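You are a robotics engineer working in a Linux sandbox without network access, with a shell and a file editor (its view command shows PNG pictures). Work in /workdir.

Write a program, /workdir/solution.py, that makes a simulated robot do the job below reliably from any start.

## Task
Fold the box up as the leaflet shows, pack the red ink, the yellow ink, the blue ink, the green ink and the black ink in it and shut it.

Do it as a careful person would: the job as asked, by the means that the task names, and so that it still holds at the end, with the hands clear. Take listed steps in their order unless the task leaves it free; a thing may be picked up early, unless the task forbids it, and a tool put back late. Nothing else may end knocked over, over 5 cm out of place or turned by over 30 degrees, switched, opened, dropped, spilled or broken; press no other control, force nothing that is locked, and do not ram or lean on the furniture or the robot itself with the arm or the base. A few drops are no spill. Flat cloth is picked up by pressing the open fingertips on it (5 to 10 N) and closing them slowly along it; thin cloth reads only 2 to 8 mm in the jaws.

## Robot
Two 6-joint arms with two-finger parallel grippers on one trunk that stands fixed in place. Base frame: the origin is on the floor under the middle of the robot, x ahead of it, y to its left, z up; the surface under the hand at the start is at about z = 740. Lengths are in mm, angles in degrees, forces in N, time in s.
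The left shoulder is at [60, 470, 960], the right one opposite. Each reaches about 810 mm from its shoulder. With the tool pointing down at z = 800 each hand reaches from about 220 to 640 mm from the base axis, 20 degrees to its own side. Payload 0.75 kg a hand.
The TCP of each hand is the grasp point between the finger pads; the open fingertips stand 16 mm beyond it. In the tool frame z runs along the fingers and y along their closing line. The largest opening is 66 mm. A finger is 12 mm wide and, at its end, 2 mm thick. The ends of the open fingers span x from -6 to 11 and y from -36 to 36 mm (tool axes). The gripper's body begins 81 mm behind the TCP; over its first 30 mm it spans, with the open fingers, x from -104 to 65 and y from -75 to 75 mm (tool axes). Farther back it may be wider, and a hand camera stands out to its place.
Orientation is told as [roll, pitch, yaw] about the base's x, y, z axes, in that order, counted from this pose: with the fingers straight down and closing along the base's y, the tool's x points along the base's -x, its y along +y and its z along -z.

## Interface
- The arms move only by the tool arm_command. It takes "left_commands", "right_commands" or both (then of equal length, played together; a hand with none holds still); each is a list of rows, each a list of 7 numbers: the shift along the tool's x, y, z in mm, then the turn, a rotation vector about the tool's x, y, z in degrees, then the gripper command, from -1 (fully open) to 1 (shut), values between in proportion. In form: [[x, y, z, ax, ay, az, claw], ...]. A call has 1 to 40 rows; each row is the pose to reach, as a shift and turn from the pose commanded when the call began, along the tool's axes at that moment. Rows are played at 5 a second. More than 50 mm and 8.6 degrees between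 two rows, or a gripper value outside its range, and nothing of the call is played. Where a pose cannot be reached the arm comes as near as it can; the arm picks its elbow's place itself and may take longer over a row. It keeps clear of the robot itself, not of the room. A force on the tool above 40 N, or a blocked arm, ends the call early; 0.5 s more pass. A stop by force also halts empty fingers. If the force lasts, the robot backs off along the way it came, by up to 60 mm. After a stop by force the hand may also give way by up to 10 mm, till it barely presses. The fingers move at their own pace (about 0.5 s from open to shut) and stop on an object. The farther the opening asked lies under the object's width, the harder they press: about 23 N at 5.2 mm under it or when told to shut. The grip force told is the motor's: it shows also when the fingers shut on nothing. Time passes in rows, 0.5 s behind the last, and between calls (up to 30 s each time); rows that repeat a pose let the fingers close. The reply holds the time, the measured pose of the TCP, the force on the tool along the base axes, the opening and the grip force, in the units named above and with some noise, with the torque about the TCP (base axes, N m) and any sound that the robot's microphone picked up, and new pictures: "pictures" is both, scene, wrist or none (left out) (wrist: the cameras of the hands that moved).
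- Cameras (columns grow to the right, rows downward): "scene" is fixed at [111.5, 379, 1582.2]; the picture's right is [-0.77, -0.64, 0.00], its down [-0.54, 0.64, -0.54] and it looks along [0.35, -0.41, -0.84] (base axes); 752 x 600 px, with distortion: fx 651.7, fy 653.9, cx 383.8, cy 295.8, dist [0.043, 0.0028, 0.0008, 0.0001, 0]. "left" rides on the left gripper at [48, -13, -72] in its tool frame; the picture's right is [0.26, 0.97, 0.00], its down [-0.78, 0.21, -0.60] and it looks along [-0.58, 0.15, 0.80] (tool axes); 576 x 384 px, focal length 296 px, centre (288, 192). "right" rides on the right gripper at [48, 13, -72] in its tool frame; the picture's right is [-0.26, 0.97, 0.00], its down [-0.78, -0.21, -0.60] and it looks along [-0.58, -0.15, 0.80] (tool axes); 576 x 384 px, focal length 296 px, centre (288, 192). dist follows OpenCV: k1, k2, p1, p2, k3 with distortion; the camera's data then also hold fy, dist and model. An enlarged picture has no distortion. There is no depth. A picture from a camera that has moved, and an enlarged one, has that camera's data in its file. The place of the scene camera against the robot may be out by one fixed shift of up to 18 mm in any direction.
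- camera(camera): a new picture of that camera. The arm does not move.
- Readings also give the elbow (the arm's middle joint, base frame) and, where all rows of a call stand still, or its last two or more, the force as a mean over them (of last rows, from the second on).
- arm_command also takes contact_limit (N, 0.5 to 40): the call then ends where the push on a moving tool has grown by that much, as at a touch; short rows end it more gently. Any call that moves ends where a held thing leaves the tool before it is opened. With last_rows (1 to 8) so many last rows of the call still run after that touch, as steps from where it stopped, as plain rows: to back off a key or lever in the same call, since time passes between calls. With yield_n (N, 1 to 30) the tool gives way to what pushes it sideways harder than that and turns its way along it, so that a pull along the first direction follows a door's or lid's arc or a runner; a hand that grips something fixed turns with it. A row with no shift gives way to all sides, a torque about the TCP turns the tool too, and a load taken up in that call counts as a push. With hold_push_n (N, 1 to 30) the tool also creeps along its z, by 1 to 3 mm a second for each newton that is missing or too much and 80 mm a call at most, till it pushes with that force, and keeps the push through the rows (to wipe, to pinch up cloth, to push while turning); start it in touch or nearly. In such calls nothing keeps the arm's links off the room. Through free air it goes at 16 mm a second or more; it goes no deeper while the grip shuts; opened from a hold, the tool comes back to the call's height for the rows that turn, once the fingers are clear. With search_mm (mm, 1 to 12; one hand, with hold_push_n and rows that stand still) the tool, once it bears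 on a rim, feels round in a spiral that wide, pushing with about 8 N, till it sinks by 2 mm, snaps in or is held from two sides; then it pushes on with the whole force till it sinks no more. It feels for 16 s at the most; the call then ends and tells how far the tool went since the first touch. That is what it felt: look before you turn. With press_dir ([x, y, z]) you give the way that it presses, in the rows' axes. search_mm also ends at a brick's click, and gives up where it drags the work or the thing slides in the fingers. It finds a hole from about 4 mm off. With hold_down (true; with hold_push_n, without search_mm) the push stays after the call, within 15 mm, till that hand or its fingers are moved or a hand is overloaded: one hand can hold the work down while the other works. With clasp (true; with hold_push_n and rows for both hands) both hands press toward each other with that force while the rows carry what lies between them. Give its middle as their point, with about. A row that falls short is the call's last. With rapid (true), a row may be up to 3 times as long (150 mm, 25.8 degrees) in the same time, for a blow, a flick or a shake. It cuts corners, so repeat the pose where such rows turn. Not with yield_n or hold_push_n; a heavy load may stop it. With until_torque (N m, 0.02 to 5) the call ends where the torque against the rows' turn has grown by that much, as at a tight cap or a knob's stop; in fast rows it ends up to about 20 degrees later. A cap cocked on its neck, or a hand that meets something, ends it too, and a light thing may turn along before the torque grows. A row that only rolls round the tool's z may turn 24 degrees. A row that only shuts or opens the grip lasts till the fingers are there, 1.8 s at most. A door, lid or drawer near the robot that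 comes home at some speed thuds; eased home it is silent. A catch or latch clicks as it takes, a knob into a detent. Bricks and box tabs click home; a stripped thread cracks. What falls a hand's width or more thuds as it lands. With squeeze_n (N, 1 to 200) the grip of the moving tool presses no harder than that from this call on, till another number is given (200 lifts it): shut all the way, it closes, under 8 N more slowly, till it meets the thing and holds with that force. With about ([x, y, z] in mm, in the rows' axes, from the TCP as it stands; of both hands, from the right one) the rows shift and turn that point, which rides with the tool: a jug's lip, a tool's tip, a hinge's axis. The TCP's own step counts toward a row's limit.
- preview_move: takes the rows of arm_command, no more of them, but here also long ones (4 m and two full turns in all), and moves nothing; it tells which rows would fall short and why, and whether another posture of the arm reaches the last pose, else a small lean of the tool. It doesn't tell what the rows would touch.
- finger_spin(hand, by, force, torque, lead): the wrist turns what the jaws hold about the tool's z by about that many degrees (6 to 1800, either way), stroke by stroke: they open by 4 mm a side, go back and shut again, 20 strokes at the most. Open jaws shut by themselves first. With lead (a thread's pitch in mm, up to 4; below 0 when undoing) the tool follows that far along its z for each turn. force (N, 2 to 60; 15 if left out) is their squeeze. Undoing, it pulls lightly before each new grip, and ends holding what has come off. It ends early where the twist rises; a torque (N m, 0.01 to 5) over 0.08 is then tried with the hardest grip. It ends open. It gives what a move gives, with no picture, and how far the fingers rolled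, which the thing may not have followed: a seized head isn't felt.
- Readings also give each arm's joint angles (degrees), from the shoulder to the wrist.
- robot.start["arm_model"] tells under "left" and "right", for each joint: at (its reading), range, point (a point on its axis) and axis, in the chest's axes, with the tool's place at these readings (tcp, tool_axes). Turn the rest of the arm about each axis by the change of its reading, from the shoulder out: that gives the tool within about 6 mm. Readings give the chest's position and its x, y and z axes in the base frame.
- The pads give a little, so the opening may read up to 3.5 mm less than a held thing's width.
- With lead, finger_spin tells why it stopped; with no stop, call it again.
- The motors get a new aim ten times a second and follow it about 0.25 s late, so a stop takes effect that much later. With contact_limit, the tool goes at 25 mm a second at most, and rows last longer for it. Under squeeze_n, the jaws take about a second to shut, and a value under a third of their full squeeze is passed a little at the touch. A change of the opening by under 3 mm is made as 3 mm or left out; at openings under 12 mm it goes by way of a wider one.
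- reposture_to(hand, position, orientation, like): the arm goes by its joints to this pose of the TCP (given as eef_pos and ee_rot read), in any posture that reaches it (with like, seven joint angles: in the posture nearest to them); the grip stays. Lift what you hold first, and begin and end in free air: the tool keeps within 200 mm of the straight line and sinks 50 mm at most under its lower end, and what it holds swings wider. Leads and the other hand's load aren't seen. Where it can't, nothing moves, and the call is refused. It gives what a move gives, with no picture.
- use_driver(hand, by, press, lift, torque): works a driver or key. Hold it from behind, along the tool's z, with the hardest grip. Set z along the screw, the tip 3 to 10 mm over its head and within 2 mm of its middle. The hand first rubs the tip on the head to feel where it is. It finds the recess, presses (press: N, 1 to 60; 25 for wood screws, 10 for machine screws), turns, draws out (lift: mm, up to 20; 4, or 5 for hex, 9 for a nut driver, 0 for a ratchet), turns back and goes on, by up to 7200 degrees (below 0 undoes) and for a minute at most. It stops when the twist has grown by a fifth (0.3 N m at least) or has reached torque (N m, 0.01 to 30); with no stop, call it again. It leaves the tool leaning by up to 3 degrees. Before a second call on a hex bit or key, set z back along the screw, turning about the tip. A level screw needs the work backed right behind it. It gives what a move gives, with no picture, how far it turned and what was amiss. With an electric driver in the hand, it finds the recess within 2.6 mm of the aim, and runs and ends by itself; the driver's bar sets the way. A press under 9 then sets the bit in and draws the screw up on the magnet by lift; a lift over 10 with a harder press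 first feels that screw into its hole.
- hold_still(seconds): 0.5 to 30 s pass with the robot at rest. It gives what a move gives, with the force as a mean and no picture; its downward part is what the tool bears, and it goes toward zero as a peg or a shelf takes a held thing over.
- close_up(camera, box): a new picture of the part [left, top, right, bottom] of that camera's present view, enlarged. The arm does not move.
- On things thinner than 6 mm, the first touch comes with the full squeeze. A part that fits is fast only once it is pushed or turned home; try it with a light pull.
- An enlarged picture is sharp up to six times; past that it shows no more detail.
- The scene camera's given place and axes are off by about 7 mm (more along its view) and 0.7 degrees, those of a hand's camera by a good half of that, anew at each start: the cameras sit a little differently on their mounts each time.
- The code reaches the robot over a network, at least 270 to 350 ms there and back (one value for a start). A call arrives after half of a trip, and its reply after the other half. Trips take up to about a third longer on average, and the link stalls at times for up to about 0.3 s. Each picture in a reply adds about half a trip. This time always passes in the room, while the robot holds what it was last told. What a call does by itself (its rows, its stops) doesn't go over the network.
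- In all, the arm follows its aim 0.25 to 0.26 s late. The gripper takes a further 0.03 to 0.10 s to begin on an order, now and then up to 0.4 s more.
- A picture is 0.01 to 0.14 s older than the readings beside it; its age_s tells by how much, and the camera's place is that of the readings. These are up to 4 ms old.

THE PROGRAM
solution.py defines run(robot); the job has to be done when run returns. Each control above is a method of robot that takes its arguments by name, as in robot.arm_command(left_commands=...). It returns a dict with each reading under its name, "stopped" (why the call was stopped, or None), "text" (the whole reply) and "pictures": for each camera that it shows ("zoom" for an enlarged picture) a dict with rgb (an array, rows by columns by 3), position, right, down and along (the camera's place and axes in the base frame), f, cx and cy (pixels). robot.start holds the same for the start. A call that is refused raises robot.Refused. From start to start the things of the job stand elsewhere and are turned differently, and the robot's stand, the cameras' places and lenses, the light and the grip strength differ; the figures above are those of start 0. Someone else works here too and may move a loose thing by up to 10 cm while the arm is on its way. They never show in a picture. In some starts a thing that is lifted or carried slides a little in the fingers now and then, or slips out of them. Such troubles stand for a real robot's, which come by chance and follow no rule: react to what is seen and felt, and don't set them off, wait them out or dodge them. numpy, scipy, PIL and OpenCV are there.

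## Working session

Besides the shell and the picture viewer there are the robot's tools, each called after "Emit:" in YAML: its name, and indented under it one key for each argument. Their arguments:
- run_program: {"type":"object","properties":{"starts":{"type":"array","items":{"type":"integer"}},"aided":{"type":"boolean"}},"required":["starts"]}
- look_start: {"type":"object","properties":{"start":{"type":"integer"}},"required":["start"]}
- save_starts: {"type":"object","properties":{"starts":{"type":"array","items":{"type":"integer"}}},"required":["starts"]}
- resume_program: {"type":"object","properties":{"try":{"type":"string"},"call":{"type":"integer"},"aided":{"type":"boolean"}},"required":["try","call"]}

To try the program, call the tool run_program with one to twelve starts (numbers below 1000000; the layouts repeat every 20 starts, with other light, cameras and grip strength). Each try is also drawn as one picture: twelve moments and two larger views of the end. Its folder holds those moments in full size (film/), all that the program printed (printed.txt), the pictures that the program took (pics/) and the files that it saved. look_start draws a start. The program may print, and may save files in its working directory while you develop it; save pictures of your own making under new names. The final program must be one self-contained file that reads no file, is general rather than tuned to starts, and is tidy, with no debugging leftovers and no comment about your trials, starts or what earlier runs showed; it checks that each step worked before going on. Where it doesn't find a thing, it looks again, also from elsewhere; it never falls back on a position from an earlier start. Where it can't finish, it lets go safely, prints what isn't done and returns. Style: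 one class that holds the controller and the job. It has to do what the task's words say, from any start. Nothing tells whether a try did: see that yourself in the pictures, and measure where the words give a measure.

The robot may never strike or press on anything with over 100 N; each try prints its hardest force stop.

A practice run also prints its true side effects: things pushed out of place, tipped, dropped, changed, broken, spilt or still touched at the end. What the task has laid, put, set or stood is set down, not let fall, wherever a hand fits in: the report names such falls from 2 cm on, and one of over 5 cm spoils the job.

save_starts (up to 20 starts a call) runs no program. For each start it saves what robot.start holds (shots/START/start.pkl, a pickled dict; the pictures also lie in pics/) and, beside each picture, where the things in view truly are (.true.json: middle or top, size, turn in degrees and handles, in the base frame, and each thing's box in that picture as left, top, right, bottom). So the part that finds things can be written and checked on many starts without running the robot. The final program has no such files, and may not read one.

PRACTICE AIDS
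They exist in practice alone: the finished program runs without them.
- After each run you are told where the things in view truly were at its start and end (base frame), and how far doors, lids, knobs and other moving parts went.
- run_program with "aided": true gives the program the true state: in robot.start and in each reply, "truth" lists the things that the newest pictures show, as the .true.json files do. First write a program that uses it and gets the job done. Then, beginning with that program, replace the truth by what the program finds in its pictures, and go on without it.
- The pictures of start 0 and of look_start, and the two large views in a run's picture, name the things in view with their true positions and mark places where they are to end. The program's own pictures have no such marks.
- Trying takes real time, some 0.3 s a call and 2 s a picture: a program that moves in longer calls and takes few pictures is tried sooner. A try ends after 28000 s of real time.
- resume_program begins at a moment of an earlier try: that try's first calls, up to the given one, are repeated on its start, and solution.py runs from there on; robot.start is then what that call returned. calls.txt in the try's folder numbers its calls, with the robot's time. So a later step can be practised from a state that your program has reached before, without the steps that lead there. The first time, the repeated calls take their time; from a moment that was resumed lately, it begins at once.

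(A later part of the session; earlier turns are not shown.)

```bash
cd /workdir/dev; cat parts/10_arm* parts/50_hold*
```

```text
class InkBoxPacker:
    """The controller of both arms and the job."""

    def __init__(self, robot):
        self.robot = robot
        self.reading = robot.start
        chest = np.array(robot.start["chest position"])
        self.shoulder = {h: chest + robot.start["arm_model"][h]["point"][1] for h in HANDS}
        self.offset = {h: np.zeros(6) for h in HANDS}
        self.tool = {h: NOMINAL_TOOL for h in HANDS}
        self.mount = {h: inverse(self.read_tcp(h)) @ self.camera_pose(robot.start["pictures"][h]) for h in HANDS}
        self.command = {h: self.read_tcp(h) for h in HANDS}
        self.goal = {h: self.read_joints(h) for h in HANDS}
        self.lead = {h: np.zeros(6) for h in HANDS}
        self.force = {h: np.zeros(3) for h in HANDS}
        self.opening = {h: FULL_OPEN for h in HANDS}
        self.scene = {k: v for k, v in robot.start["pictures"]["scene"].items() if k != "rgb"}
        self.scene_pose = self.camera_pose(self.scene)
        self.balance = {camera: (0.02, np.zeros(3, np.float32)) for camera in (*HANDS, "scene")}
        self.table, self.leaflet = 740.0, (560.0, 160.0)
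        self.box, self.angles, self.set_creases = None, {}, set()
        self.holding, self.wall_grip = {h: None for h in HANDS}, None
        self.inks, self.packed, self.clicks, self.tries = {}, set(), 0, Counter()
        self.bare = np.zeros(TABLE_MAP.shape[:2], np.uint8)

    # ---------------------------------------------------------------- kinematics

    def read_tcp(self, hand):
        r = Rotation.from_euler("xyz", self.reading[hand + "_ee_rot"], degrees=True).as_matrix()
        return pose(r @ np.diag([-1.0, 1.0, -1.0]), self.reading[hand + "_eef_pos"])

    def read_joints(self, hand):
        coarse = np.array(self.reading[hand + "_joint angles"])[[0, 1, 3, 4, 5, 6]] * JOINT_SIGN[hand]
        fine = self.solve_joints(hand, self.read_tcp(hand), coarse)
        return fine if fine is not None and np.abs(fine - coarse).max() < 0.5 else coarse

    def links(self, hand, q):
        """Elbow, wrist and the pose of the TCP for the joint angles q."""
        r = turn(2, q[0]) @ turn(1, q[1])
        elbow = self.shoulder[hand] + r @ UPPER_ARM
        r = r @ turn(1, q[2])
        wrist = elbow + FOREARM * r[:, 2]
        r = r @ turn(2, q[3]) @ turn(1, q[4]) @ turn(2, q[5])
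        return elbow, wrist, pose(r, wrist + WRIST_TO_TCP * r[:, 2])

    def solve_joints(self, hand, tcp, near):
        """The joint angles nearest to `near` that give this TCP pose, or None."""
        w = tcp[:3, 3] - WRIST_TO_TCP * tcp[:3, 2] - self.shoulder[hand]
        span, upper = np.linalg.norm(w), np.linalg.norm(UPPER_ARM)
        if not 60.0 < span < upper + FOREARM:
            return None
        waist = np.degrees(np.arctan2(w[1], w[0]))
        lean = np.arctan2(np.hypot(w[0], w[1]), w[2])
        first = lean - np.arccos((upper**2 + span**2 - FOREARM**2) / (2 * upper * span))
        second = np.degrees(lean + np.arccos((FOREARM**2 + span**2 - upper**2) / (2 * FOREARM * span)))
        first = np.degrees(first - np.arctan2(UPPER_ARM[0], UPPER_ARM[2]))
        r = (turn(2, waist) @ turn(1, second)).T @ tcp[:3, :3]
        wrist = np.degrees([np.arctan2(r[1, 2], r[0, 2]), np.arccos(np.clip(r[2, 2], -1, 1)),
                            np.arctan2(r[2, 1], -r[2, 0])])
        options = [near[3:] + wrap(o - near[3:]) for o in (wrist, wrist * [1, -1, 1] + [180, 0, 180])]
        return np.r_[waist, first, second - first, min(options, key=lambda o: np.abs(o - near[3:]).sum())]

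    def outward(self, hand, point):
        """The azimuth from a shoulder to a point."""
        return np.degrees(np.arctan2(*(point - self.shoulder[hand])[1::-1]))

    def hand_at(self, hand, q):
        """True pose of the point between the fingertips for the joint readings q."""
        return self.links(hand, q + self.offset[hand])[2] @ self.tool[hand]

    def joints_for(self, hand, target, near):
        q = self.solve_joints(hand, target @ inverse(self.tool[hand]), near + self.offset[hand])
        if q is not None:
            q = q - self.offset[hand]
            allowed = np.clip(q, JOINT_LOW, JOINT_HIGH)
            if np.all(np.abs(q - allowed) <= JOINT_SLACK):
                return allowed
        raise OutOfReach(f"the {hand} hand cannot reach {np.round(target[:3, 3])}")

    def where(self, hand):
        return self.hand_at(hand, self.read_joints(hand))

    def target(self, hand):
        return self.hand_at(hand, self.goal[hand])

    def give(self, hand, q):
        """How far the joints sag under the arm's weight, and how far friction makes them lag (degrees)."""
        elbow, wrist, tcp = self.links(hand, q)
        outward = heading(q[0], 0.0)
        load = outward @ (elbow - self.shoulder[hand] + 0.62 * (wrist - elbow) + 0.1 * (tcp[:3, 3] - wrist)) / 1000.0
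        return np.array([0, 0.19 + 3.14 * load, 0.34, 0, 0.07, 0]), JOINT_LAG + [0, 1.87 * max(load, 0.0), 0, 0, 0, 0]

    def strain(self, hand, q, force):
        """How far the joints' aims must lie beyond q for the fingertips to push with this force."""
        elbow, wrist, _ = self.links(hand, q)
        r, axes = np.eye(3), []
        for axis, angle in zip((2, 1, 1, 2, 1, 2), q):
            axes.append(r[:, axis])
            r = r @ turn(axis, angle)
        levers = (self.hand_at(hand, q)[:3, 3] - np.array([self.shoulder[hand]] * 2 + [elbow] + [wrist] * 3)) / 1000.0
        return np.degrees((np.cross(axes, levers) @ force) / JOINT_STIFFNESS)

    # ---------------------------------------------------------------- motion

    def plan(self, hand, waypoints, step):
        """Rows of (joint angles, opening, force) along straight lines through the waypoints."""
        q, opening, force = self.goal[hand], self.opening[hand], self.force[hand]
        here, rows = self.hand_at(hand, q), []
        for point in waypoints:
            point = point if isinstance(point, Waypoint) else Waypoint(point)
            wider = 0.0 if point.opening is None else point.opening - opening
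            harder = np.asarray(point.force, float) - force
            way = inverse(here) @ point.pose
            count = int(np.ceil(max(np.linalg.norm(way[:3, 3]) / step, np.linalg.norm(rotation_vector(way)) / min(5.5, 0.5 * step),
                                    np.linalg.norm(harder) / 6.0, 0.5)))
            for s in np.arange(1, count + 1) / count:
                q = self.joints_for(hand, blend(here, point.pose, s), q)
                rows.append((q, opening + s * wider, force + s * harder))
            here, (_, opening, force) = point.pose, rows[-1]
        return rows

    def plan_swing(self, hand, target, opening=None):
        """Rows straight through joint space to the target, for long moves in free air."""
        start, end, count = self.goal[hand], self.posture(hand, target), 1
        while True:
            qs = [start + (end - start) * i / count for i in range(count + 1)]
            tcps = [self.links(hand, q)[2] for q in qs]
            ways = [inverse(a) @ b for a, b in zip(tcps, tcps[1:])]
            excess = max(max(np.linalg.norm(w[:3, 3]) / 28.0, np.linalg.norm(rotation_vector(w)) / 6.0) for w in ways)
            excess = max(excess, np.abs(end - start).max() / count / 10.0)
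            if excess <= 1.0:
                return [(q, self.opening[hand] if opening is None else opening, np.zeros(3)) for q in qs[1:]]
            count = max(count + 1, int(count * excess))

    def posture(self, hand, target):
        """Joint angles for a pose, with the wrist bent downward."""
        q = self.solve_joints(hand, target @ inverse(self.tool[hand]), np.array([0, 0, 0, 0, 90.0, 0]))
        if q is None:
            raise OutOfReach(f"the {hand} hand cannot reach {np.round(target[:3, 3])}")
        if q[4] < 0:
            q[3:] = wrap(q[3:] * [1, -1, 1] + [180, 0, 180])
        return self.joints_for(hand, target, q)

    def play(self, plans, **options):
        """Plays planned rows, with each joint aimed ahead by its sag, lag and strain."""
        count = max(len(rows) for rows in plans.values())
        plans = {h: rows + rows[-1:] * (count - len(rows)) for h, rows in plans.items()}
        for first in range(0, count, 40):
            commands = {}
            for hand, rows in plans.items():
                origin, commands[hand + "_commands"] = inverse(self.command[hand]), []
                for q, opening, force in rows[first:first + 40]:
                    sag, lag = self.give(hand, q)
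                    aimed = q + self.strain(hand, q, force)
                    change = aimed - self.goal[hand] - self.strain(hand, self.goal[hand], self.force[hand])
                    self.lead[hand] = np.clip(self.lead[hand] + 3.0 * change, -lag, lag)
                    self.goal[hand], self.opening[hand], self.force[hand] = q, opening, force
                    wanted = self.links(hand, aimed + self.lead[hand] - sag)[2]
                    way = inverse(self.command[hand]) @ wanted
                    length = max(1.0, np.linalg.norm(way[:3, 3]) / 46.0, np.linalg.norm(rotation_vector(way)) / 8.0)
                    self.command[hand] = blend(self.command[hand], wanted, 1.0 / length)
                    row = origin @ self.command[hand]
                    claw = float(np.clip(1.0 - 2.0 * opening / FULL_OPEN, -1.0, 1.0))
                    commands[hand + "_commands"].append([*map(float, row[:3, 3]), *map(float, rotation_vector(row)), claw])
            self.note(self.robot.arm_command(**commands, **options))
            if self.reading["stopped"] or "short by" in self.reading["text"]:
                for hand in HANDS:
                    self.goal[hand], self.command[hand], self.force[hand] = self.read_joints(hand), self.read_tcp(hand), np.zeros(3)
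                raise Stopped(self.reading["stopped"] or "a row fell short")

    def move(self, hand, *waypoints, step=24.0, **options):
        return self.play({hand: self.plan(hand, waypoints, step)}, **options)

    def swing(self, hand, target, opening=None):
        return self.play({hand: self.plan_swing(hand, target, opening)})

    def glide(self, hand, places, target):
        """Takes the fingertips through places to a pose, with the wrist's joints turning evenly all the way."""
        start, end = self.goal[hand], self.posture(hand, target)
        path = np.array([self.target(hand)[:3, 3], *places, target[:3, 3]])
        lengths = np.r_[0.0, np.cumsum(np.linalg.norm(np.diff(path, axis=0), axis=1))]
        count, rows = 1 + int(max(lengths[-1] / 16.0, np.abs(end - start).max() / 4.5)), []
        for s in np.arange(1, count + 1) / count:
            q, place = start + s * (end - start), [np.interp(s * lengths[-1], lengths, column) for column in path.T]
            q[:3] = least_squares(lambda arm: self.hand_at(hand, np.r_[arm, q[3:]])[:3, 3] - place, q[:3], bounds=(JOINT_LOW[:3], JOINT_HIGH[:3])).x
            rows.append((q, self.opening[hand], np.zeros(3)))
        return self.play({hand: rows})

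    def grip(self, hand, opening, rows=3, **options):
        return self.play({hand: [(self.goal[hand], opening, self.force[hand])] * rows}, **options)

    def wait(self, seconds):
        self.note(self.robot.hold_still(seconds=seconds))

    def note(self, reply):
        """Keeps a reply's readings, and takes the tray as locked once its tabs are heard to click."""
        self.reading = reply
        clicks = sum(line.count("click") for line in reply["text"].splitlines() if line.startswith("heard"))
        if clicks and self.holding["left"] == "wall":
            self.clicks, self.set_creases = self.clicks + clicks, set(LOCKED)
            self.angles.update(LOCKED)

    def anchor(self, hand):
        """Sends the arm to its goal as an absolute pose, so that the pose which rows count from is known."""
        q = self.goal[hand] - self.give(hand, self.goal[hand])[0]
        self.command[hand], self.lead[hand] = self.links(hand, q)[2], np.zeros(6)
        angles = Rotation.from_matrix(self.command[hand][:3, :3] @ np.diag([-1.0, 1.0, -1.0])).as_euler("xyz", degrees=True)
        self.note(self.robot.reposture_to(hand=hand, position=self.command[hand][:3, 3].tolist(), orientation=angles.tolist(),
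                                          like=np.insert(q * JOINT_SIGN[hand], 2, 0.0).tolist()))

    def within_reach(self, hand, target):
        """The pose, drawn toward the shoulder as far as the arm needs it to be."""
        wrist = apply(target @ inverse(self.tool[hand]), [0, 0, -WRIST_TO_TCP]) - self.shoulder[hand]
        excess = np.hypot(*wrist[:2]) - np.sqrt(max(592.0**2 - wrist[2] ** 2, 1.0))
        return shift(*(-max(excess, 0.0) * unit(wrist[:2]))) @ target

    def at_ease(self, hand, target):
        """Whether the arm reaches a pose with room to spare and with its wrist well bent."""
        try:
            q = self.posture(hand, target)
        except OutOfReach:
            return False
        return np.all(q > EASY_LOW) and np.all(q < EASY_HIGH)

    def raised(self, hand, target, height):
        """The pose lifted to a height over the table."""
        lift = self.table + height - target[2, 3]
        return self.within_reach(hand, shift(z=lift) @ target) if lift > 0 else target

    def rise(self, hand, height):
        return Waypoint(self.raised(hand, self.target(hand), height))

    def travel(self, hand, target, opening=None, height=120.0):
        """Takes a hand up, over and down to a pose."""
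        self.let_go(hand)
        if self.target(hand)[2, 3] < self.table + height - 10:
            self.move(hand, self.rise(hand, height))
        self.swing(hand, self.raised(hand, target, height), opening)
        if self.table + height > target[2, 3] + 1:
            self.move(hand, target)
        self.check_arrival(hand)

    def check_arrival(self, hand):
        """Makes sure that a hand in free air is where it was sent."""
        for _ in range(2):
            if np.linalg.norm((self.where(hand) - self.target(hand))[:3, 3]) < 12.0:
                return
            self.wait(1)
        raise GiveUp(f"the {hand} hand has not arrived")

    def park(self, hand):
        """Takes a hand out to its own side, clear of the work."""
        target = shift(330, np.sign(self.shoulder[hand][1]) * 430, self.table + 260) @ facing(0, 90)
        if np.linalg.norm(self.target(hand)[:3, 3] - target[:3, 3]) > 30:
            self.travel(hand, target, FULL_OPEN, 190)

    # ---------------------------------------------------------------- holding and sliding the box

    def at(self, local, opening=None, force=(0.0, 0.0, 0.0)):
        """A waypoint from a pose and a force in the box's frame."""
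        return Waypoint(self.box @ local, opening, self.box[:3, :3] @ force)

    def station(self, name):
        return pose(turn(2, 180), [*STATIONS[name], self.table])

    def obstacles(self, skip=None, panels=True):
        """A search tree over the robot's stand, the leaflet, the pots and the box's standing panels."""
        leaning = shift(*self.leaflet, self.table) @ pose(turn(1, LEAFLET_LEAN))
        parts = [block((100, -500, 800), (182, 400, 835), 14), apply(leaning, block((-4, -520, 0), (-4, 8, 330), 10))]
        for name, panel in panel_poses(self.angles).items() if panels else ():
            cells = np.argwhere(PANEL_MAP[::3, ::3] == list(PANELS).index(name))[:, ::-1] * 3 - MAP_CENTRE
            points = apply(panel, np.c_[cells, np.full(len(cells), CARD / 2)])
            parts.append(apply(self.box, points[points[:, 2] > 6]))
        ring = np.array([heading(a, 0) * r + z * UP for a in range(0, 360, 12) for r, z in ((POT_RADIUS, 10), (POT_RADIUS, POT_HEIGHT), (12, POT_HEIGHT))])
        parts += [spot + ring for colour, spot in self.inks.items() if colour != skip]
        return cKDTree(np.vstack(parts))

    def meets_leaflet(self, hand_pose, shape):
        x, y, z = (apply(hand_pose, shape) - [*self.leaflet, self.table]).T
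        return np.any((y < 2.0) & (x > z * np.tan(np.radians(LEAFLET_LEAN)) - 2.0))

    def hold(self, hand, spot, attitude, force, opening=0.0):
        """Presses the fingertips on a flat part of the box. Set apart, they also keep it from turning."""
        touch = shift(*spot, CARD + 2) @ attitude
        if self.holding[hand] != spot:
            self.travel(hand, self.box @ shift(z=70) @ touch, opening)
            self.check_box()
            self.holding[hand] = spot
            self.move(hand, self.at(shift(z=20) @ touch), step=16)
            self.move(hand, self.at(touch), self.at(touch, force=(0, 0, force[2])), step=8)
        self.lean_on(hand, force)

    def lean_on(self, hand, force):
        self.move(hand, Waypoint(self.target(hand), None, self.box[:3, :3] @ force))

    def let_go(self, hand):
        """Lifts a hand straight up off the box, if it holds it."""
        if self.holding[hand] == "wall":
            self.move(hand, self.target(hand))
            self.grip(hand, max(26.0, self.reading[hand + "_opening"] + 14), 4)
        if self.holding[hand]:
            self.move(hand, self.target(hand), self.rise(hand, 20), step=10)
            self.move(hand, self.rise(hand, 60), self.rise(hand, 120))
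        self.holding[hand] = None

    def stand_by(self):
        self.travel("right", self.within_reach("right", self.box @ shift(40, 140, 150) @ facing(270, 65, 0)), FULL_OPEN, 130)

    def slide(self, hands, goal, force=12.0):
        """Drags the box to a pose with the hands that hold it down."""
        spots = {h: apply(inverse(self.box), self.where(h)[:3, 3]) for h in hands}
        turned = {h: (goal @ inverse(self.box) if self.opening[h] else np.eye(4)) @ self.target(h) for h in hands}
        lag = {h: np.zeros(3) for h in hands}
        for _ in range(3):
            plans = {}
            for hand in hands:
                here = self.target(hand)
                end = np.r_[(apply(goal, spots[hand]) + lag[hand])[:2], here[2, 3]]
                pull = 5.0 * unit(end - here[:3, 3] + 1e-6)
                plans[hand] = [Waypoint(here, None, -force * UP)]
                plans[hand] += [Waypoint(blend(here, pose(turned[hand][:3, :3], end), s), None, pull - force * UP) for s in np.linspace(0.1, 1, 10)]
                plans[hand].append(Waypoint(plans[hand][-1].pose, None, -force * UP))
            self.play({h: self.plan(h, plans[h], 40.0) for h in hands})
            short = {h: (apply(goal, spots[h]) - self.where(h)[:3, 3]) * [1, 1, 0] for h in hands}
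            if max(np.linalg.norm(v) for v in short.values()) < 4.0:
                break
            lag = {h: np.clip(lag[h] + short[h], -12, 12) for h in hands}
        self.place_box(shift(*-np.mean(list(short.values()), 0)) @ goal)

    def dragging_attitude(self, hand, spot, goal):
        """The steepest roomy attitude, in the box's frame, at which a hand can hold a spot all the way to a goal; or None."""
        tree, shape, options = self.obstacles(panels=False), hand_shape(0.0), []
        inward = -np.sign(self.shoulder[hand][1])
        for azimuth, dip in product(range(100, 20, -15), (60, 54, 48, 42, 36)):
            attitude = facing(inward * azimuth, dip)
            poses = [shift(*apply(blend(self.box, goal, s), [*spot, CARD])) @ attitude for s in (0.0, 0.5, 1.0)]
            if all(self.at_ease(hand, p) and self.at_ease(hand, shift(z=70) @ p) for p in poses):
                room = min(clearance(tree, p, shape, 20.0) for p in poses)
                options.append((room + 0.2 * dip + 0.03 * azimuth, pose(self.box[:3, :3].T) @ attitude))
        return max(options, key=lambda option: option[0])[1] if options else None

    def drag(self, station, choices):
        """Drags the box toward a station as far as it goes at once, by the first choice of spots that the hands reach."""
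        for spots, share in product(choices, (1.0, 0.5)):
            goal = blend(self.box, station, share)
            if len(spots) == 1:
                goal[:3, :3] = self.box[:3, :3]
            attitudes = {hand: self.dragging_attitude(hand, spot, goal) for hand, spot in spots.items()}
            if all(attitude is not None for attitude in attitudes.values()):
                break
        else:
            raise OutOfReach("no hand reaches the box")
        for hand, spot in spots.items():
            self.hold(hand, spot, attitudes[hand], (0, 0, -11))
        self.slide(list(spots), goal, 14.0)
        self.let_go("right")
        self.let_go("left")
        self.find_box()

    def lies_at(self, name, slack=14.0):
        way = inverse(self.box) @ self.station(name)
        return np.linalg.norm(way[:2, 3]) < slack and abs(yaw_of(way)) < slack / 3.0

    def bring(self, name):
        """Drags the box with both hands to a station, with its front to the left."""
        for _ in range(4):
            if self.lies_at(name):
                return
            self.stand_by()
            self.let_go("left")
            self.drag(self.station(name), ({"left": (0, -140), "right": (0, 130)}, {"right": (0, 20)}, {"left": (0, -50)}))
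        if not self.lies_at(name, 25.0):
            raise GiveUp("the box does not slide to its place")
```

```bash
cd /workdir/dev; cat parts/60_fold* parts/90_job*
```

```text
    # ---------------------------------------------------------------- folding the tray

    def scoop(self, hand, name, station, width, attitude, top, pry, setting, sway=0.0):
        """Pries a flat panel off the table with one finger, bends it past its place and lets the crease set."""
        _, origin, way, _ = PANELS[name]
        frame = pose(np.column_stack([[*way, 0], np.cross(UP, [*way, 0]), UP]), [*np.where(np.abs(way) > 0, origin, station), 0])
        lever, radius = 2.0 + 150.0 / width, width - 15

        def point(x, z, push=0.0, lift=0.0):
            leaning = turn(frame[:3, 1], sway * ramp(z, 60.0, 85.0))
            return self.at(pose(leaning, apply(frame, [x, 0, z])) @ attitude, FULL_OPEN, frame[:3, :3] @ [-push, 0, lift])

        def arc(distance, angle, inward=0.0, onward=0.0):
            c, s = np.cos(np.radians(angle)), np.sin(np.radians(angle))
            return point(distance * c, low + distance * s, inward * c + onward * s, onward * c - inward * s)

        self.travel(hand, point(width + 14, 50).pose, FULL_OPEN)
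        self.check_box()
        self.move(hand, point(width + 9, 8), point(width + 9, 0, lift=-2), step=9)
        low = (inverse(self.box) @ self.where(hand) @ inverse(attitude))[2, 3]
        self.trace(hand, "down", frame, attitude)
        if self.angles.get(name, 0.0) < 12:
            self.move(hand, point(width + 9, low, 2, -3), point(width - 1, low, 4, -3), point(width - 1, low, 13, -3), step=3)
            self.trace(hand, "in", frame, attitude)
            self.move(hand, *[arc(width - 1, a, 13, min(lever, 0.5 * a)) for a in np.linspace(0, pry, int(pry / 2.2))], step=6)
            self.trace(hand, "pried", frame, attitude)
            self.wait(1.5)
            self.move(hand, arc(width, pry - 2), arc(width + 10, pry - 6), point(width + 8, 8), point(width + 8, low + 1), step=9)
            self.trace(hand, "popped", frame, attitude)
        self.move(hand, point(width - 4, low + 1, 1), point(width - 5, low + 1, 4), step=5)
        self.trace(hand, "under", frame, attitude)
        self.move(hand, *[arc(np.interp(a, [0, 50], [width - 6, radius]), a, np.interp(a, [30, 70, 105, 130], [5, 0, 0, 4]),
                              lever * np.interp(a, [70, 130], [1, 1.6])) for a in np.linspace(7, top, int(top / 7))], step=12)
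        self.trace(hand, "top", frame, attitude)
        self.wait(setting)
        self.move(hand, *[arc(radius, a) for a in np.linspace(top, 90, 5)], point(0.8 * radius, radius + 4), point(0.9 * radius, radius + 37), step=14)
        self.move(hand, self.rise(hand, 130))
        self.find_box(name)

    def fold_side(self, side):
        """Stands a side up with the right hand while the left holds the floor down."""
        name, spot = SIDES[side] + " side", (0, -52)
        self.stand_by()
        if self.holding["left"] == spot and not self.lies_at(name, 8.0):
            self.slide(["left"], self.station(name), 13.0)
            self.find_box()
        self.bring(name)
        if not self.holding["left"]:
            self.stand_by()
        self.hold("left", spot, facing(108, 50), (7 * side, 0, -22), 60.0)
        if side < 0:
            self.scoop("right", name, 30, 48.3, scooping((-1, 0), 15, 0, -1), 148, 26, 15)
        else:
            self.scoop("right", name, 42, 48.3, scooping((1, 0), 14, 3, -1, 15), 142, 26, 15)

    def hold_for_ears(self, side):
        spot = (-30, -160) if side > 0 else (45, -160)
        self.bring("near side" if side > 0 else "far ears")
        if self.holding["left"] != spot:
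            self.stand_by()
        self.hold("left", spot, facing(80, 50, -90), (0, 0, -16))

    def fold_ear(self, side, end):
        """Sweeps an ear round into the box with a fingertip of the right hand, low down, and lets the crease set."""
        wall, ear = SIDES[side] + " side", f"{SIDES[side]} {ENDS[end]} ear"
        finger, opening, top = 1 if side < 0 < end else -1, 34.0, 140.0

        def point(angle, push=0.0, gap=0.0, lift=0.0):
            panel = panel_poses({wall: np.interp(angle, [0, 70], [min(self.angles[wall], 82), 76]), ear: angle})[ear]
            facing_panel = panel_poses({wall: 80.0, ear: np.clip(angle, 15, 125)})[ear]
            attitude = pose(facing_panel[:3, :3]) @ aim([0, 0, 0], [-side, 0, 0.1], [0, 0, finger]) @ shift(y=finger * opening / 2)
            touch = self.at(shift(*apply(panel, [side * (104.0 + lift), end * 112.0, -gap - 1.0])) @ attitude, opening, push * panel[:3, 2])
            return touch._replace(pose=self.within_reach("right", touch.pose)) if lift else touch

        self.hold_for_ears(side)
        self.travel("right", point(0, gap=20, lift=60).pose, opening, 110)
        self.check_box()
        self.move("right", point(0, gap=20, lift=50), point(0, gap=18, lift=5), point(0, gap=2), *[point(a, 3) for a in np.linspace(10, 40, 4)], step=10)
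        self.move("right", *[point(a, 3) for a in np.linspace(50, top, 10)], step=12)
        self.trace("right", "ear")
        self.wait(SETTING_TIME)
        self.move("right", *[point(a) for a in np.linspace(top - 15, 85, 4)], point(85, gap=14), point(85, gap=14, lift=60), step=16)
        self.move("right", self.rise("right", 130))
        self.find_box(ear, wall)

    def nudge_side(self, side):
        """Pushes a side upright, so that it comes to rest as high as its crease lets it."""
        attitude = scooping((side, 0), 12, 0, -1)
        self.hold_for_ears(side)
        self.travel("right", self.box @ shift(side * 128, 0, 36) @ attitude, FULL_OPEN)
        self.move("right", self.at(shift(side * 91, 0, 36) @ attitude, None, (-3 * side, 0, 0)), step=8)
        self.trace("right", "nudged")
        self.wait(2)
        self.move("right", self.at(shift(side * 115, 0, 36) @ attitude), self.rise("right", 120), step=12)
        self.find_box(SIDES[side] + " side")

    def raise_front(self):
        """Scoops the front wall up with the left hand while the right holds the floor down."""
        if self.angles.get("front wall", 0.0) < 5:
            self.bring("front wall")
        if self.holding["right"] != (0, 20):
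            self.travel("left", self.box @ shift(0, -200, 130) @ facing(90, 60), FULL_OPEN)
        self.hold("right", (0, 20), facing(270, 48, 90), (0, -5, -18))
        self.scoop("left", "front wall", 0, 101.7, scooping((0, -1), 17, 0, -1), 88, 36, SETTING_TIME, 18)

    def straddle(self, y, z, opening, lean=0.0, force=(0.0, 0.0, 0.0)):
        """A waypoint for the left hand astride the front wall, from the place of its inner fingertip."""
        return self.at(shift(48, y, z) @ scooping((0, -1), lean, 0, -1, 0, opening) @ shift(y=opening), opening, force)

    def jaws(self, wall, top, inner, lean, opening, push, gap, along):
        """A waypoint with the left hand's inner fingertip on the inner wall, for the three creases' angles."""
        panel = panel_poses({"front wall": wall, "wall top": top, "inner wall": inner})["inner wall"]
        return self.straddle(*apply(panel, [0, -127.0 - along, -gap])[1:], opening, lean, push * panel[:3, 2])

    def roll_front(self):
        """Rolls the front wall over the ears between the left hand's fingers and wipes it down till its tabs click."""
        roll = ("front wall", "wall top", "inner wall")
        if self.holding["right"] != (0, 20):
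            self.travel("left", self.box @ shift(0, -200, 150) @ facing(90, 60), FULL_OPEN)
        self.hold("right", (0, 20), facing(270, 48, 90), (0, 0, -12))
        if not self.lies_at("roll"):
            self.slide(["right"], self.station("roll"))
        self.lean_on("right", (0, -4, -18))
        wall, top, inner = [self.angles.get(name, 0.0) for name in roll] if self.angles["front wall"] < 80 else (82.0, 68.0, 10.0)
        first = (wall, top, inner, np.interp(top + inner, [0, 40], [40, 28]), 30, 0, 6, 30)
        self.travel("left", shift(y=40) @ self.jaws(*first).pose, 30, 140)
        self.check_box()
        self.move("left", self.jaws(*first), step=8)
        for attempt in range(3):
            if attempt:
                self.move("left", *[self.jaws(*w[:5], 0, 6, 30) for w in ROLLING[3::-1]], step=8)
            if attempt or top < 25:
                self.move("left", *[self.jaws(*w) for w in BENDING if w[0] > (70 if attempt else wall + 4)], step=6)
                self.trace("left", "bent")
                self.wait(4)
                self.move("left", *[self.jaws(*w) for w in EASING], step=10)
                self.trace("left", "eased")
                top = inner = 0.0
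            self.move("left", *[self.jaws(*w) for w in ROLLING if w[1] + w[2] > top + inner or w[0] > 82], step=6)
            self.trace("left", "rolled")
            if self.where("left")[2, 3] < self.table + 29:
                break
        attitude, self.holding["right"] = facing(275, 48, 90), (0, 62)
        self.move("right", self.target("right"), *[self.at(shift(0, y, z) @ attitude) for y, z in ((40, 15), (62, 12), (62, 5))],
                  self.at(shift(0, 62, 5) @ attitude, None, (0, 0, -9)), step=10)
        self.wipe_tabs_home()
        self.let_go("left")
        self.let_go("right")
        self.find_box(*roll[:1 if self.clicks else 3])
        if self.angles["front wall"] < 80:
            self.clicks, self.set_creases = 0, set()

    def wipe_tabs_home(self):
        """Pinches the rolled wall and wipes its inner side down, harder each time, till both tabs have clicked."""
        self.holding["left"], grasp = "wall", [self.straddle(*w) for w in PINCHING]
        for _ in range(4):
            with suppress(Stopped):
                self.move("left", *grasp, step=5)
                self.lean_on("right", (0, 0, -3))
                self.wait(1)
                self.trace("left", "pinched")
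                if self.reading["left_opening"] > 18:
                    return
                for force in (10, 16, 22):
                    if self.clicks < 2:
                        self.move("left", self.straddle(-67, 5, 2, 0, (0, -5, -force)))
                        self.wait(1)
                        self.trace("left", f"wiped {force}")
            if self.clicks < 2:
                self.move("left", self.straddle(-67, 5, 2), self.straddle(-58, 7, 20), self.straddle(-58, 14, 20), step=5)
            if self.clicks >= 2:
                return
            grasp = [self.straddle(-66, 14, 2)]

    # ---------------------------------------------------------------- the job

    def open_steps(self):
        """The steps that are still to do, in the leaflet's order: what each is, and the method and arguments that do it."""
        angle = lambda name: self.angles.get(name, 0.0)
        if not self.set_creases:
            if angle("front wall") < 10:
                yield from ((f"put the {colour} ink aside", self.put_aside, colour) for colour in INKS if self.in_the_way(colour))
                for side in (-1, 1):
                    wall = SIDES[side] + " side"
                    if angle(wall) < 60:
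                        yield f"stand the {wall} up", self.fold_side, side
                    elif angle(wall) < 79.5 and not any("ear" in name for name in self.angles) and self.tries[f"fold the {wall} further"] < 2:
                        yield f"fold the {wall} further", self.fold_side, side
                for side in (1, -1):
                    wall = SIDES[side] + " side"
                    yield from ((f"fold the {SIDES[side]} {ENDS[end]} ear in", self.fold_ear, side, end)
                                for end in (side, -side) if angle(f"{SIDES[side]} {ENDS[end]} ear") < 70)
                    if angle(wall) < 78 and self.tries[f"straighten the {wall}"] < 2:
                        yield f"straighten the {wall}", self.nudge_side, side
            if angle("front wall") < 33:
                yield "raise the front wall", self.raise_front
            yield "roll the front wall in till it clicks", self.roll_front
        if angle("lid") < 25:
            wings = [side for side in (1, -1) if angle(SIDES[side] + " wing") < 72]
            if angle("back wall") < (36 if wings else 20):
                yield "raise the back wall", self.raise_lid
            yield from ((f"fold the {SIDES[side]} wing in", self.fold_wing, side) for side in wings)
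            if angle("flap") < 55:
                yield "fold the flap", self.fold_flap
        yield from ((f"pack the {colour} ink", self.pack, colour) for colour in INKS if colour not in self.packed)
        if self.lid_slope() < 174:
            yield "shut the lid", self.shut

    def free_hands(self):
        """Opens both hands a little and lifts them off whatever they touch."""
        for hand in HANDS:
            for opening in (26.0, 45.0, FULL_OPEN):
                try:
                    self.move(hand, self.target(hand))
                    self.grip(hand, max(opening, self.opening[hand], self.reading[hand + "_opening"] + 8), 4)
                    self.move(hand, self.rise(hand, 150), step=12)
                    self.anchor(hand)
                    break
                except (GiveUp, self.robot.Refused):
                    continue
            self.holding[hand] = None

    def take_stock(self):
        """Finds the box, its creases and the pots again after a step went wrong."""
        self.free_hands()
        for hand in HANDS:
            self.park(hand)
        loose = [name for name in CREASES if name in self.angles and name not in self.set_creases]
        for hand, y in (("left", -170), ("right", 200)):
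            self.travel(hand, self.within_reach(hand, self.box @ shift(0, y, 245) @ facing(90 * np.sign(-y), 80)), FULL_OPEN)
        self.find_box(*loose)
        self.note_inks([self.hand_view("left"), self.scene_view()])

    def work(self):
        for hand in HANDS:
            self.anchor(hand)
            self.park(hand)
        self.calibrate()
        self.find_leaflet(self.scene_view())
        self.survey_inks()
        self.carry_on()

    def carry_on(self):
        troubled = False
        while True:
            what, method, *arguments = ("find the box again", self.take_stock) if troubled else next(self.open_steps(), (None, None))
            if what is None:
                return
            self.tries[what] += 1
            if self.tries[what] > (25 if troubled else 6):
                raise GiveUp(f"could not {what}")
            self.begin(what)
            try:
                method(*arguments)
                troubled = False
            except (GiveUp, self.robot.Refused) as trouble:
                print(f"Trying to {what}: {trouble}")
                troubled = True

    def run(self):
        try:
            self.work()
        except (GiveUp, self.robot.Refused) as reason:
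            left = [step[0] for step in self.open_steps()] if len(self.inks) == len(INKS) else ["the whole job"]
            print(f"Stopped: {reason}. Not done: {'; '.join(left)}.")
        self.free_hands()
        for hand in HANDS:
            with suppress(GiveUp, self.robot.Refused):
                self.park(hand)
```

```bash
cd /workdir/dev; cat parts/65_lid* parts/75_shut*
```

```text
    # ---------------------------------------------------------------- folding the lid

    def carry_box(self, goal, tilt=0.0):
        """The waypoint at which the left hand, pinching the front wall, has the box at this pose, tipped forward by `tilt`."""
        return Waypoint(goal @ hinge([0, -73, 0], 0, tilt) @ self.wall_grip, None, (0.0, 0.0, -5.0))

    def hold_tray(self):
        """Pinches the front wall with the left hand and draws the box to the station for the lid."""
        if self.holding["left"] != "wall":
            if self.angles.get("back wall", 0.0) < 15:
                self.stand_by()
            if not self.at_ease("left", self.straddle(-57, 10, 24).pose) and not self.lies_at("lid", 35.0) and len(self.packed) < len(INKS):
                self.drag(self.station("lid"), [{"right": (0, 20)}])
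            self.travel("left", self.raised("left", self.straddle(-57, 10, 24).pose, 75), 24)
            self.check_box()
            self.move("left", self.straddle(-57, 58, 24), self.straddle(-57, 10, 24), step=10)
            self.holding["left"] = "wall"
            self.move("left", *[self.straddle(-67.5, 10, 0)] * 3, step=5)
            if not 4.0 < self.reading["left_opening"] < 15.0:
                raise GiveUp("the left hand has missed the front wall")
            self.find_box()
        self.wall_grip = inverse(self.box) @ self.target("left")
        if not self.lies_at("lid", 8.0):
            self.move("left", self.carry_box(self.station("lid")), step=8)
            self.place_box(self.station("lid"))
            self.find_box()
            self.wall_grip = inverse(self.box) @ self.target("left")
        self.move("left", self.carry_box(self.box))

    def raise_lid(self):
        """Tips the tray so that the lid leaves the table, and sweeps the lid up from below."""
        def hook(angle, radius=200.0):
            c, s = np.cos(np.radians(angle)), np.sin(np.radians(angle))
            return self.at(shift(0, 71.5 + radius * c, radius * s) @ facing(270, np.interp(angle, [15, 100], [38, 72]), 0), 0.0)

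        self.hold_tray()
        start = self.angles.get("back wall", 0.0)
        self.travel("right", self.box @ shift(0, 325, 40) @ facing(270, 38, 0), 0.0, 120 + 2 * start)
        if start < 15:
            self.move("left", self.carry_box(self.box, 19), step=6)
        self.move("right", self.at(shift(0, 310, 14) @ facing(270, 38, 0)), hook(4, 190), hook(12, 195), step=12)
        self.trace("right", "under")
        self.play({"left": self.plan("left", [self.carry_box(self.box)], 6), "right": self.plan("right", [hook(a) for a in (16, 20, 25)], 8)})
        radius = 200.0 if self.angles.get("flap", 0.0) < 20 else 165.0
        self.move("right", *[hook(a, radius) for a in np.linspace(32, 100, 11)])
        self.trace("right", "100")
        self.wait(SETTING_TIME)
        self.move("right", *[hook(a, radius) for a in np.linspace(92, 45, 7)], hook(42, 260))
        self.angles.setdefault("lid", -1.0)
        self.find_box("back wall")

    def on_panel(self, name, angles, point, along, opening):
        """A waypoint with the fingers on either face of a panel, for the creases' angles."""
        panel = panel_poses({**self.angles, **angles})[name]
        return self.at(panel @ aim([*point, CARD / 2], [*along, 0], UP), opening)

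    def pinch_panel(self, name, point):
        """Takes a panel of the raised lid between the right hand's fingers, coming from beyond the flap."""
        self.hold_tray()
        self.swing("right", point(self.angles.get(name, 0.0), 44, -80 if "wing" in name else -45).pose, 44)
        self.check_box()
        start = self.angles.get(name, 0.0)
        self.move("right", point(start, 44, -20), point(start, 44), step=14)
        self.grip("right", 0, 4)
        self.trace("right", "gripped")
        return start

    def fold_wing(self, side):
        """Pinches a wing of the raised lid and turns it about its crease."""
        name, top = SIDES[side] + " wing", 156.0

        def point(angle, opening, depth=19.0):
            lean = np.radians(30.0 * angle / top)
            way = np.array([-side * np.sin(lean), -np.cos(lean)])
            wall = self.angles["back wall"] + (side < 0) * np.interp(angle, [85, top], [0, 18])
            return self.on_panel(name, {name: angle, "back wall": wall}, [side * 110, 220] + (depth - 19.0) * way, way, opening)

        start = self.pinch_panel(name, point)
        self.move("right", *[point(a, 0) for a in np.linspace(10, top, 15) if a > start])
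        self.trace("right", "top")
        self.wait(SETTING_TIME + 5)
        self.move("right", *[point(a, 0) for a in np.linspace(top - 10, 90, 5)])
        self.move("right", point(90, 20), point(90, 20), point(90, 20, -80), step=16)
        self.angles[name] = 85.0
        self.find_box("back wall", name)

    def fold_flap(self):
        """Pinches the flap and turns it about its crease while the lid sinks back."""
        top = 125.0

        def point(angle, opening, depth=20.0, wall=None):
            if wall is None:
                wall = np.interp(angle, [self.angles.get("flap", 0.0), top], [self.angles["back wall"], 18.0])
            return self.on_panel("flap", {"flap": angle, "back wall": wall}, [0, 294 - depth], [0, -1], opening)

        start = self.pinch_panel("flap", point)
        self.move("right", *[point(a, 0) for a in np.linspace(10, top, 13) if a > start])
        self.trace("right", "top")
        self.wait(SETTING_TIME + 5)
        self.move("right", *[point(a, 0, wall=w) for a, w in np.linspace((top - 10, 22), (72, 45), 5)])
        self.move("right", point(72, 24, wall=45), point(72, 24, wall=45), point(72, 24, -40, 45), step=16)
        self.angles["flap"] = 70.0
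        self.find_box("back wall", "flap")

    # ---------------------------------------------------------------- shutting

    def behind_lid(self, wall, lid, gap=0.0, push=0.0, stance=None):
        """A waypoint with the right hand's upper fingertip behind the lid; a stance gives its distance from the crease, its dip and opening."""
        radius, dip, opening = stance or [np.interp(wall + lid, [42, 96, 154], row) for row in ((116, 75, 48), (22, 35, 47), (36, 60, 64))]
        panel = panel_poses({"back wall": wall, "lid": lid})["lid"]
        tip = apply(panel, [0, 119.5 + radius, -gap - 1.0])
        return self.at(shift(*tip) @ facing(270, dip, 90) @ shift(y=-opening / 2), opening, push * panel[:3, 2])

    def in_front(self, y, z, push=0.0):
        """A waypoint with the left hand's fingertips side by side, pointing at the box's front."""
        return self.at(shift(0, y, z) @ facing(90, 36, 0), 50.0, (0, push, 0))

    def lid_slope(self):
        """How far the lid has turned from lying flat on the table; 180 is shut."""
        return self.angles.get("back wall", 0.0) + self.angles.get("lid", 0.0)

    def set_ajar(self):
        """Pushes the back wall upright and the lid most of the way over with the right hand, while the left backs the box."""
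        wall, lid = self.angles["back wall"], min(self.angles["lid"], 56.0)
        stance = (25, 35, 36) if lid > 25 else None
        start = self.behind_lid(wall, lid, 25 if stance else 16, stance=stance or (170, 22, 36))
        self.travel("left", self.in_front(-115, 60).pose, 50.0)
        self.park("right")
        self.travel("right", start.pose, start.opening)
        self.check_box()
        if self.lid_slope() < 150:
            self.move("left", self.in_front(-88, 38), self.in_front(-76.5, 38), step=10)
        self.move("right", self.behind_lid(wall, lid, 10, 0, stance), self.behind_lid(min(wall + 6, 88), lid, 0, 0, stance), step=12)
        upright = max(lid, 8.0)
        self.move("right", *[self.behind_lid(*w, 0, 0, stance) for w in np.linspace((min(wall + 12, 88), lid), (88, upright), 8)], step=16)
        self.trace("right", "up")
        self.move("right", *[self.behind_lid(88, a, 0, 3) for a in np.linspace(upright, 65, 6)[1:]], step=8)
        self.trace("right", "ajar")
        self.angles.update({"back wall": 87.0, "lid": max(self.lid_slope() - 87.0, 63.0)})

    def lift_flap(self):
        """Lifts a flap that hangs outside the front wall, and the lid with it, on the left hand's lower finger."""
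        def spatula(y, z):
            return self.at(shift(0, y, z) @ facing(90, 24, -90) @ shift(y=-FULL_OPEN / 2), FULL_OPEN)

        self.travel("left", spatula(-125, 50).pose, FULL_OPEN)
        self.move("left", spatula(-112, 22), spatula(-80, 22), step=12)
        self.move("left", spatula(-77, 30), spatula(-76, 56), spatula(-70, 82), step=5)
        self.trace("left", "lifted")
        self.wait(2)
        self.move("left", spatula(-125, 82), step=12)
        self.travel("left", self.in_front(-115, 70).pose, 50.0)
        self.find_box("lid", "flap")

    def tuck_flap(self):
        """Bends the flap of the ajar lid in with the left hand and follows it down behind the front wall. Tells whether it went in."""
        def on_flap(lid, flap, gap=0.0, push=0.0):
            _, y, z = apply(panel_poses({"back wall": 87.0, "lid": lid, "flap": flap})["flap"], [0, 284.0, -gap - 2.0])
            return self.in_front(y, max(z, 57.0), push)

        lid, flap = self.lid_slope() - 87.0, np.clip(self.angles["flap"], 50, 80)
        self.move("left", self.in_front(-105, 55), self.in_front(-110, 90), on_flap(lid, flap, 16), on_flap(lid, flap, 2), step=14)
        self.trace("left", "at flap")
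        self.move("left", on_flap(lid + 1, 90, 0, 4), on_flap(lid + 3, 112, 0, 5), step=4)
        self.trace("left", "bent")
        for y, z, lower in ((-53, 68, 70), (-57, 55, 79)):
            z = min(z, self.target("left")[2, 3] - self.table)
            self.play({"left": self.plan("left", [self.in_front(y, z, 4)], 4), "right": self.plan("right", [self.behind_lid(88, lower, 0, 3)], 4)})
            self.trace("left", f"tuck {lower}")
        height = self.where("left")[2, 3] - self.table
        self.move("left", self.in_front(-105, 88), step=10)
        self.trace("left", "off")
        self.angles.update({"back wall": 87.0, "lid": 80.0, "flap": 90.0})
        self.find_box("flap")
        return height < 65.0 and self.angles["flap"] > 72.0

    def shut(self):
        """Sets the lid ajar, tucks its flap in and presses it down."""
        if not self.lies_at("lid", 35.0) and self.lid_slope() < 125:
            self.hold_tray()
        self.set_ajar()
        self.find_box()
        for _ in range(3):
            if self.lid_slope() > 160:
                self.lift_flap()
            if self.tuck_flap():
                break
            self.move("right", self.behind_lid(88, 62), step=6)
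            self.angles["flap"] = 65.0
            self.find_box("lid", "flap")
        else:
            raise GiveUp("the flap does not go in")
        self.move("right", self.behind_lid(88, 90, 0, 9), step=4)
        self.trace("right", "down")
        self.wait(5)
        self.move("right", *[self.behind_lid(88, 90, gap, 0, (48, 47, FULL_OPEN)) for gap in (0, 0, 15)], self.rise("right", 140))
        self.move("left", self.in_front(-130, 130))
        self.wait(3)
        self.angles.update({"back wall": 88.0, "lid": 92.0, "flap": 88.0})
        self.find_box("lid")
        if self.lid_slope() < 160:
            self.wait(5)
            self.angles.update({"back wall": 52.0, "lid": 52.0, "flap": 60.0})
            self.find_box("back wall", "lid")
```

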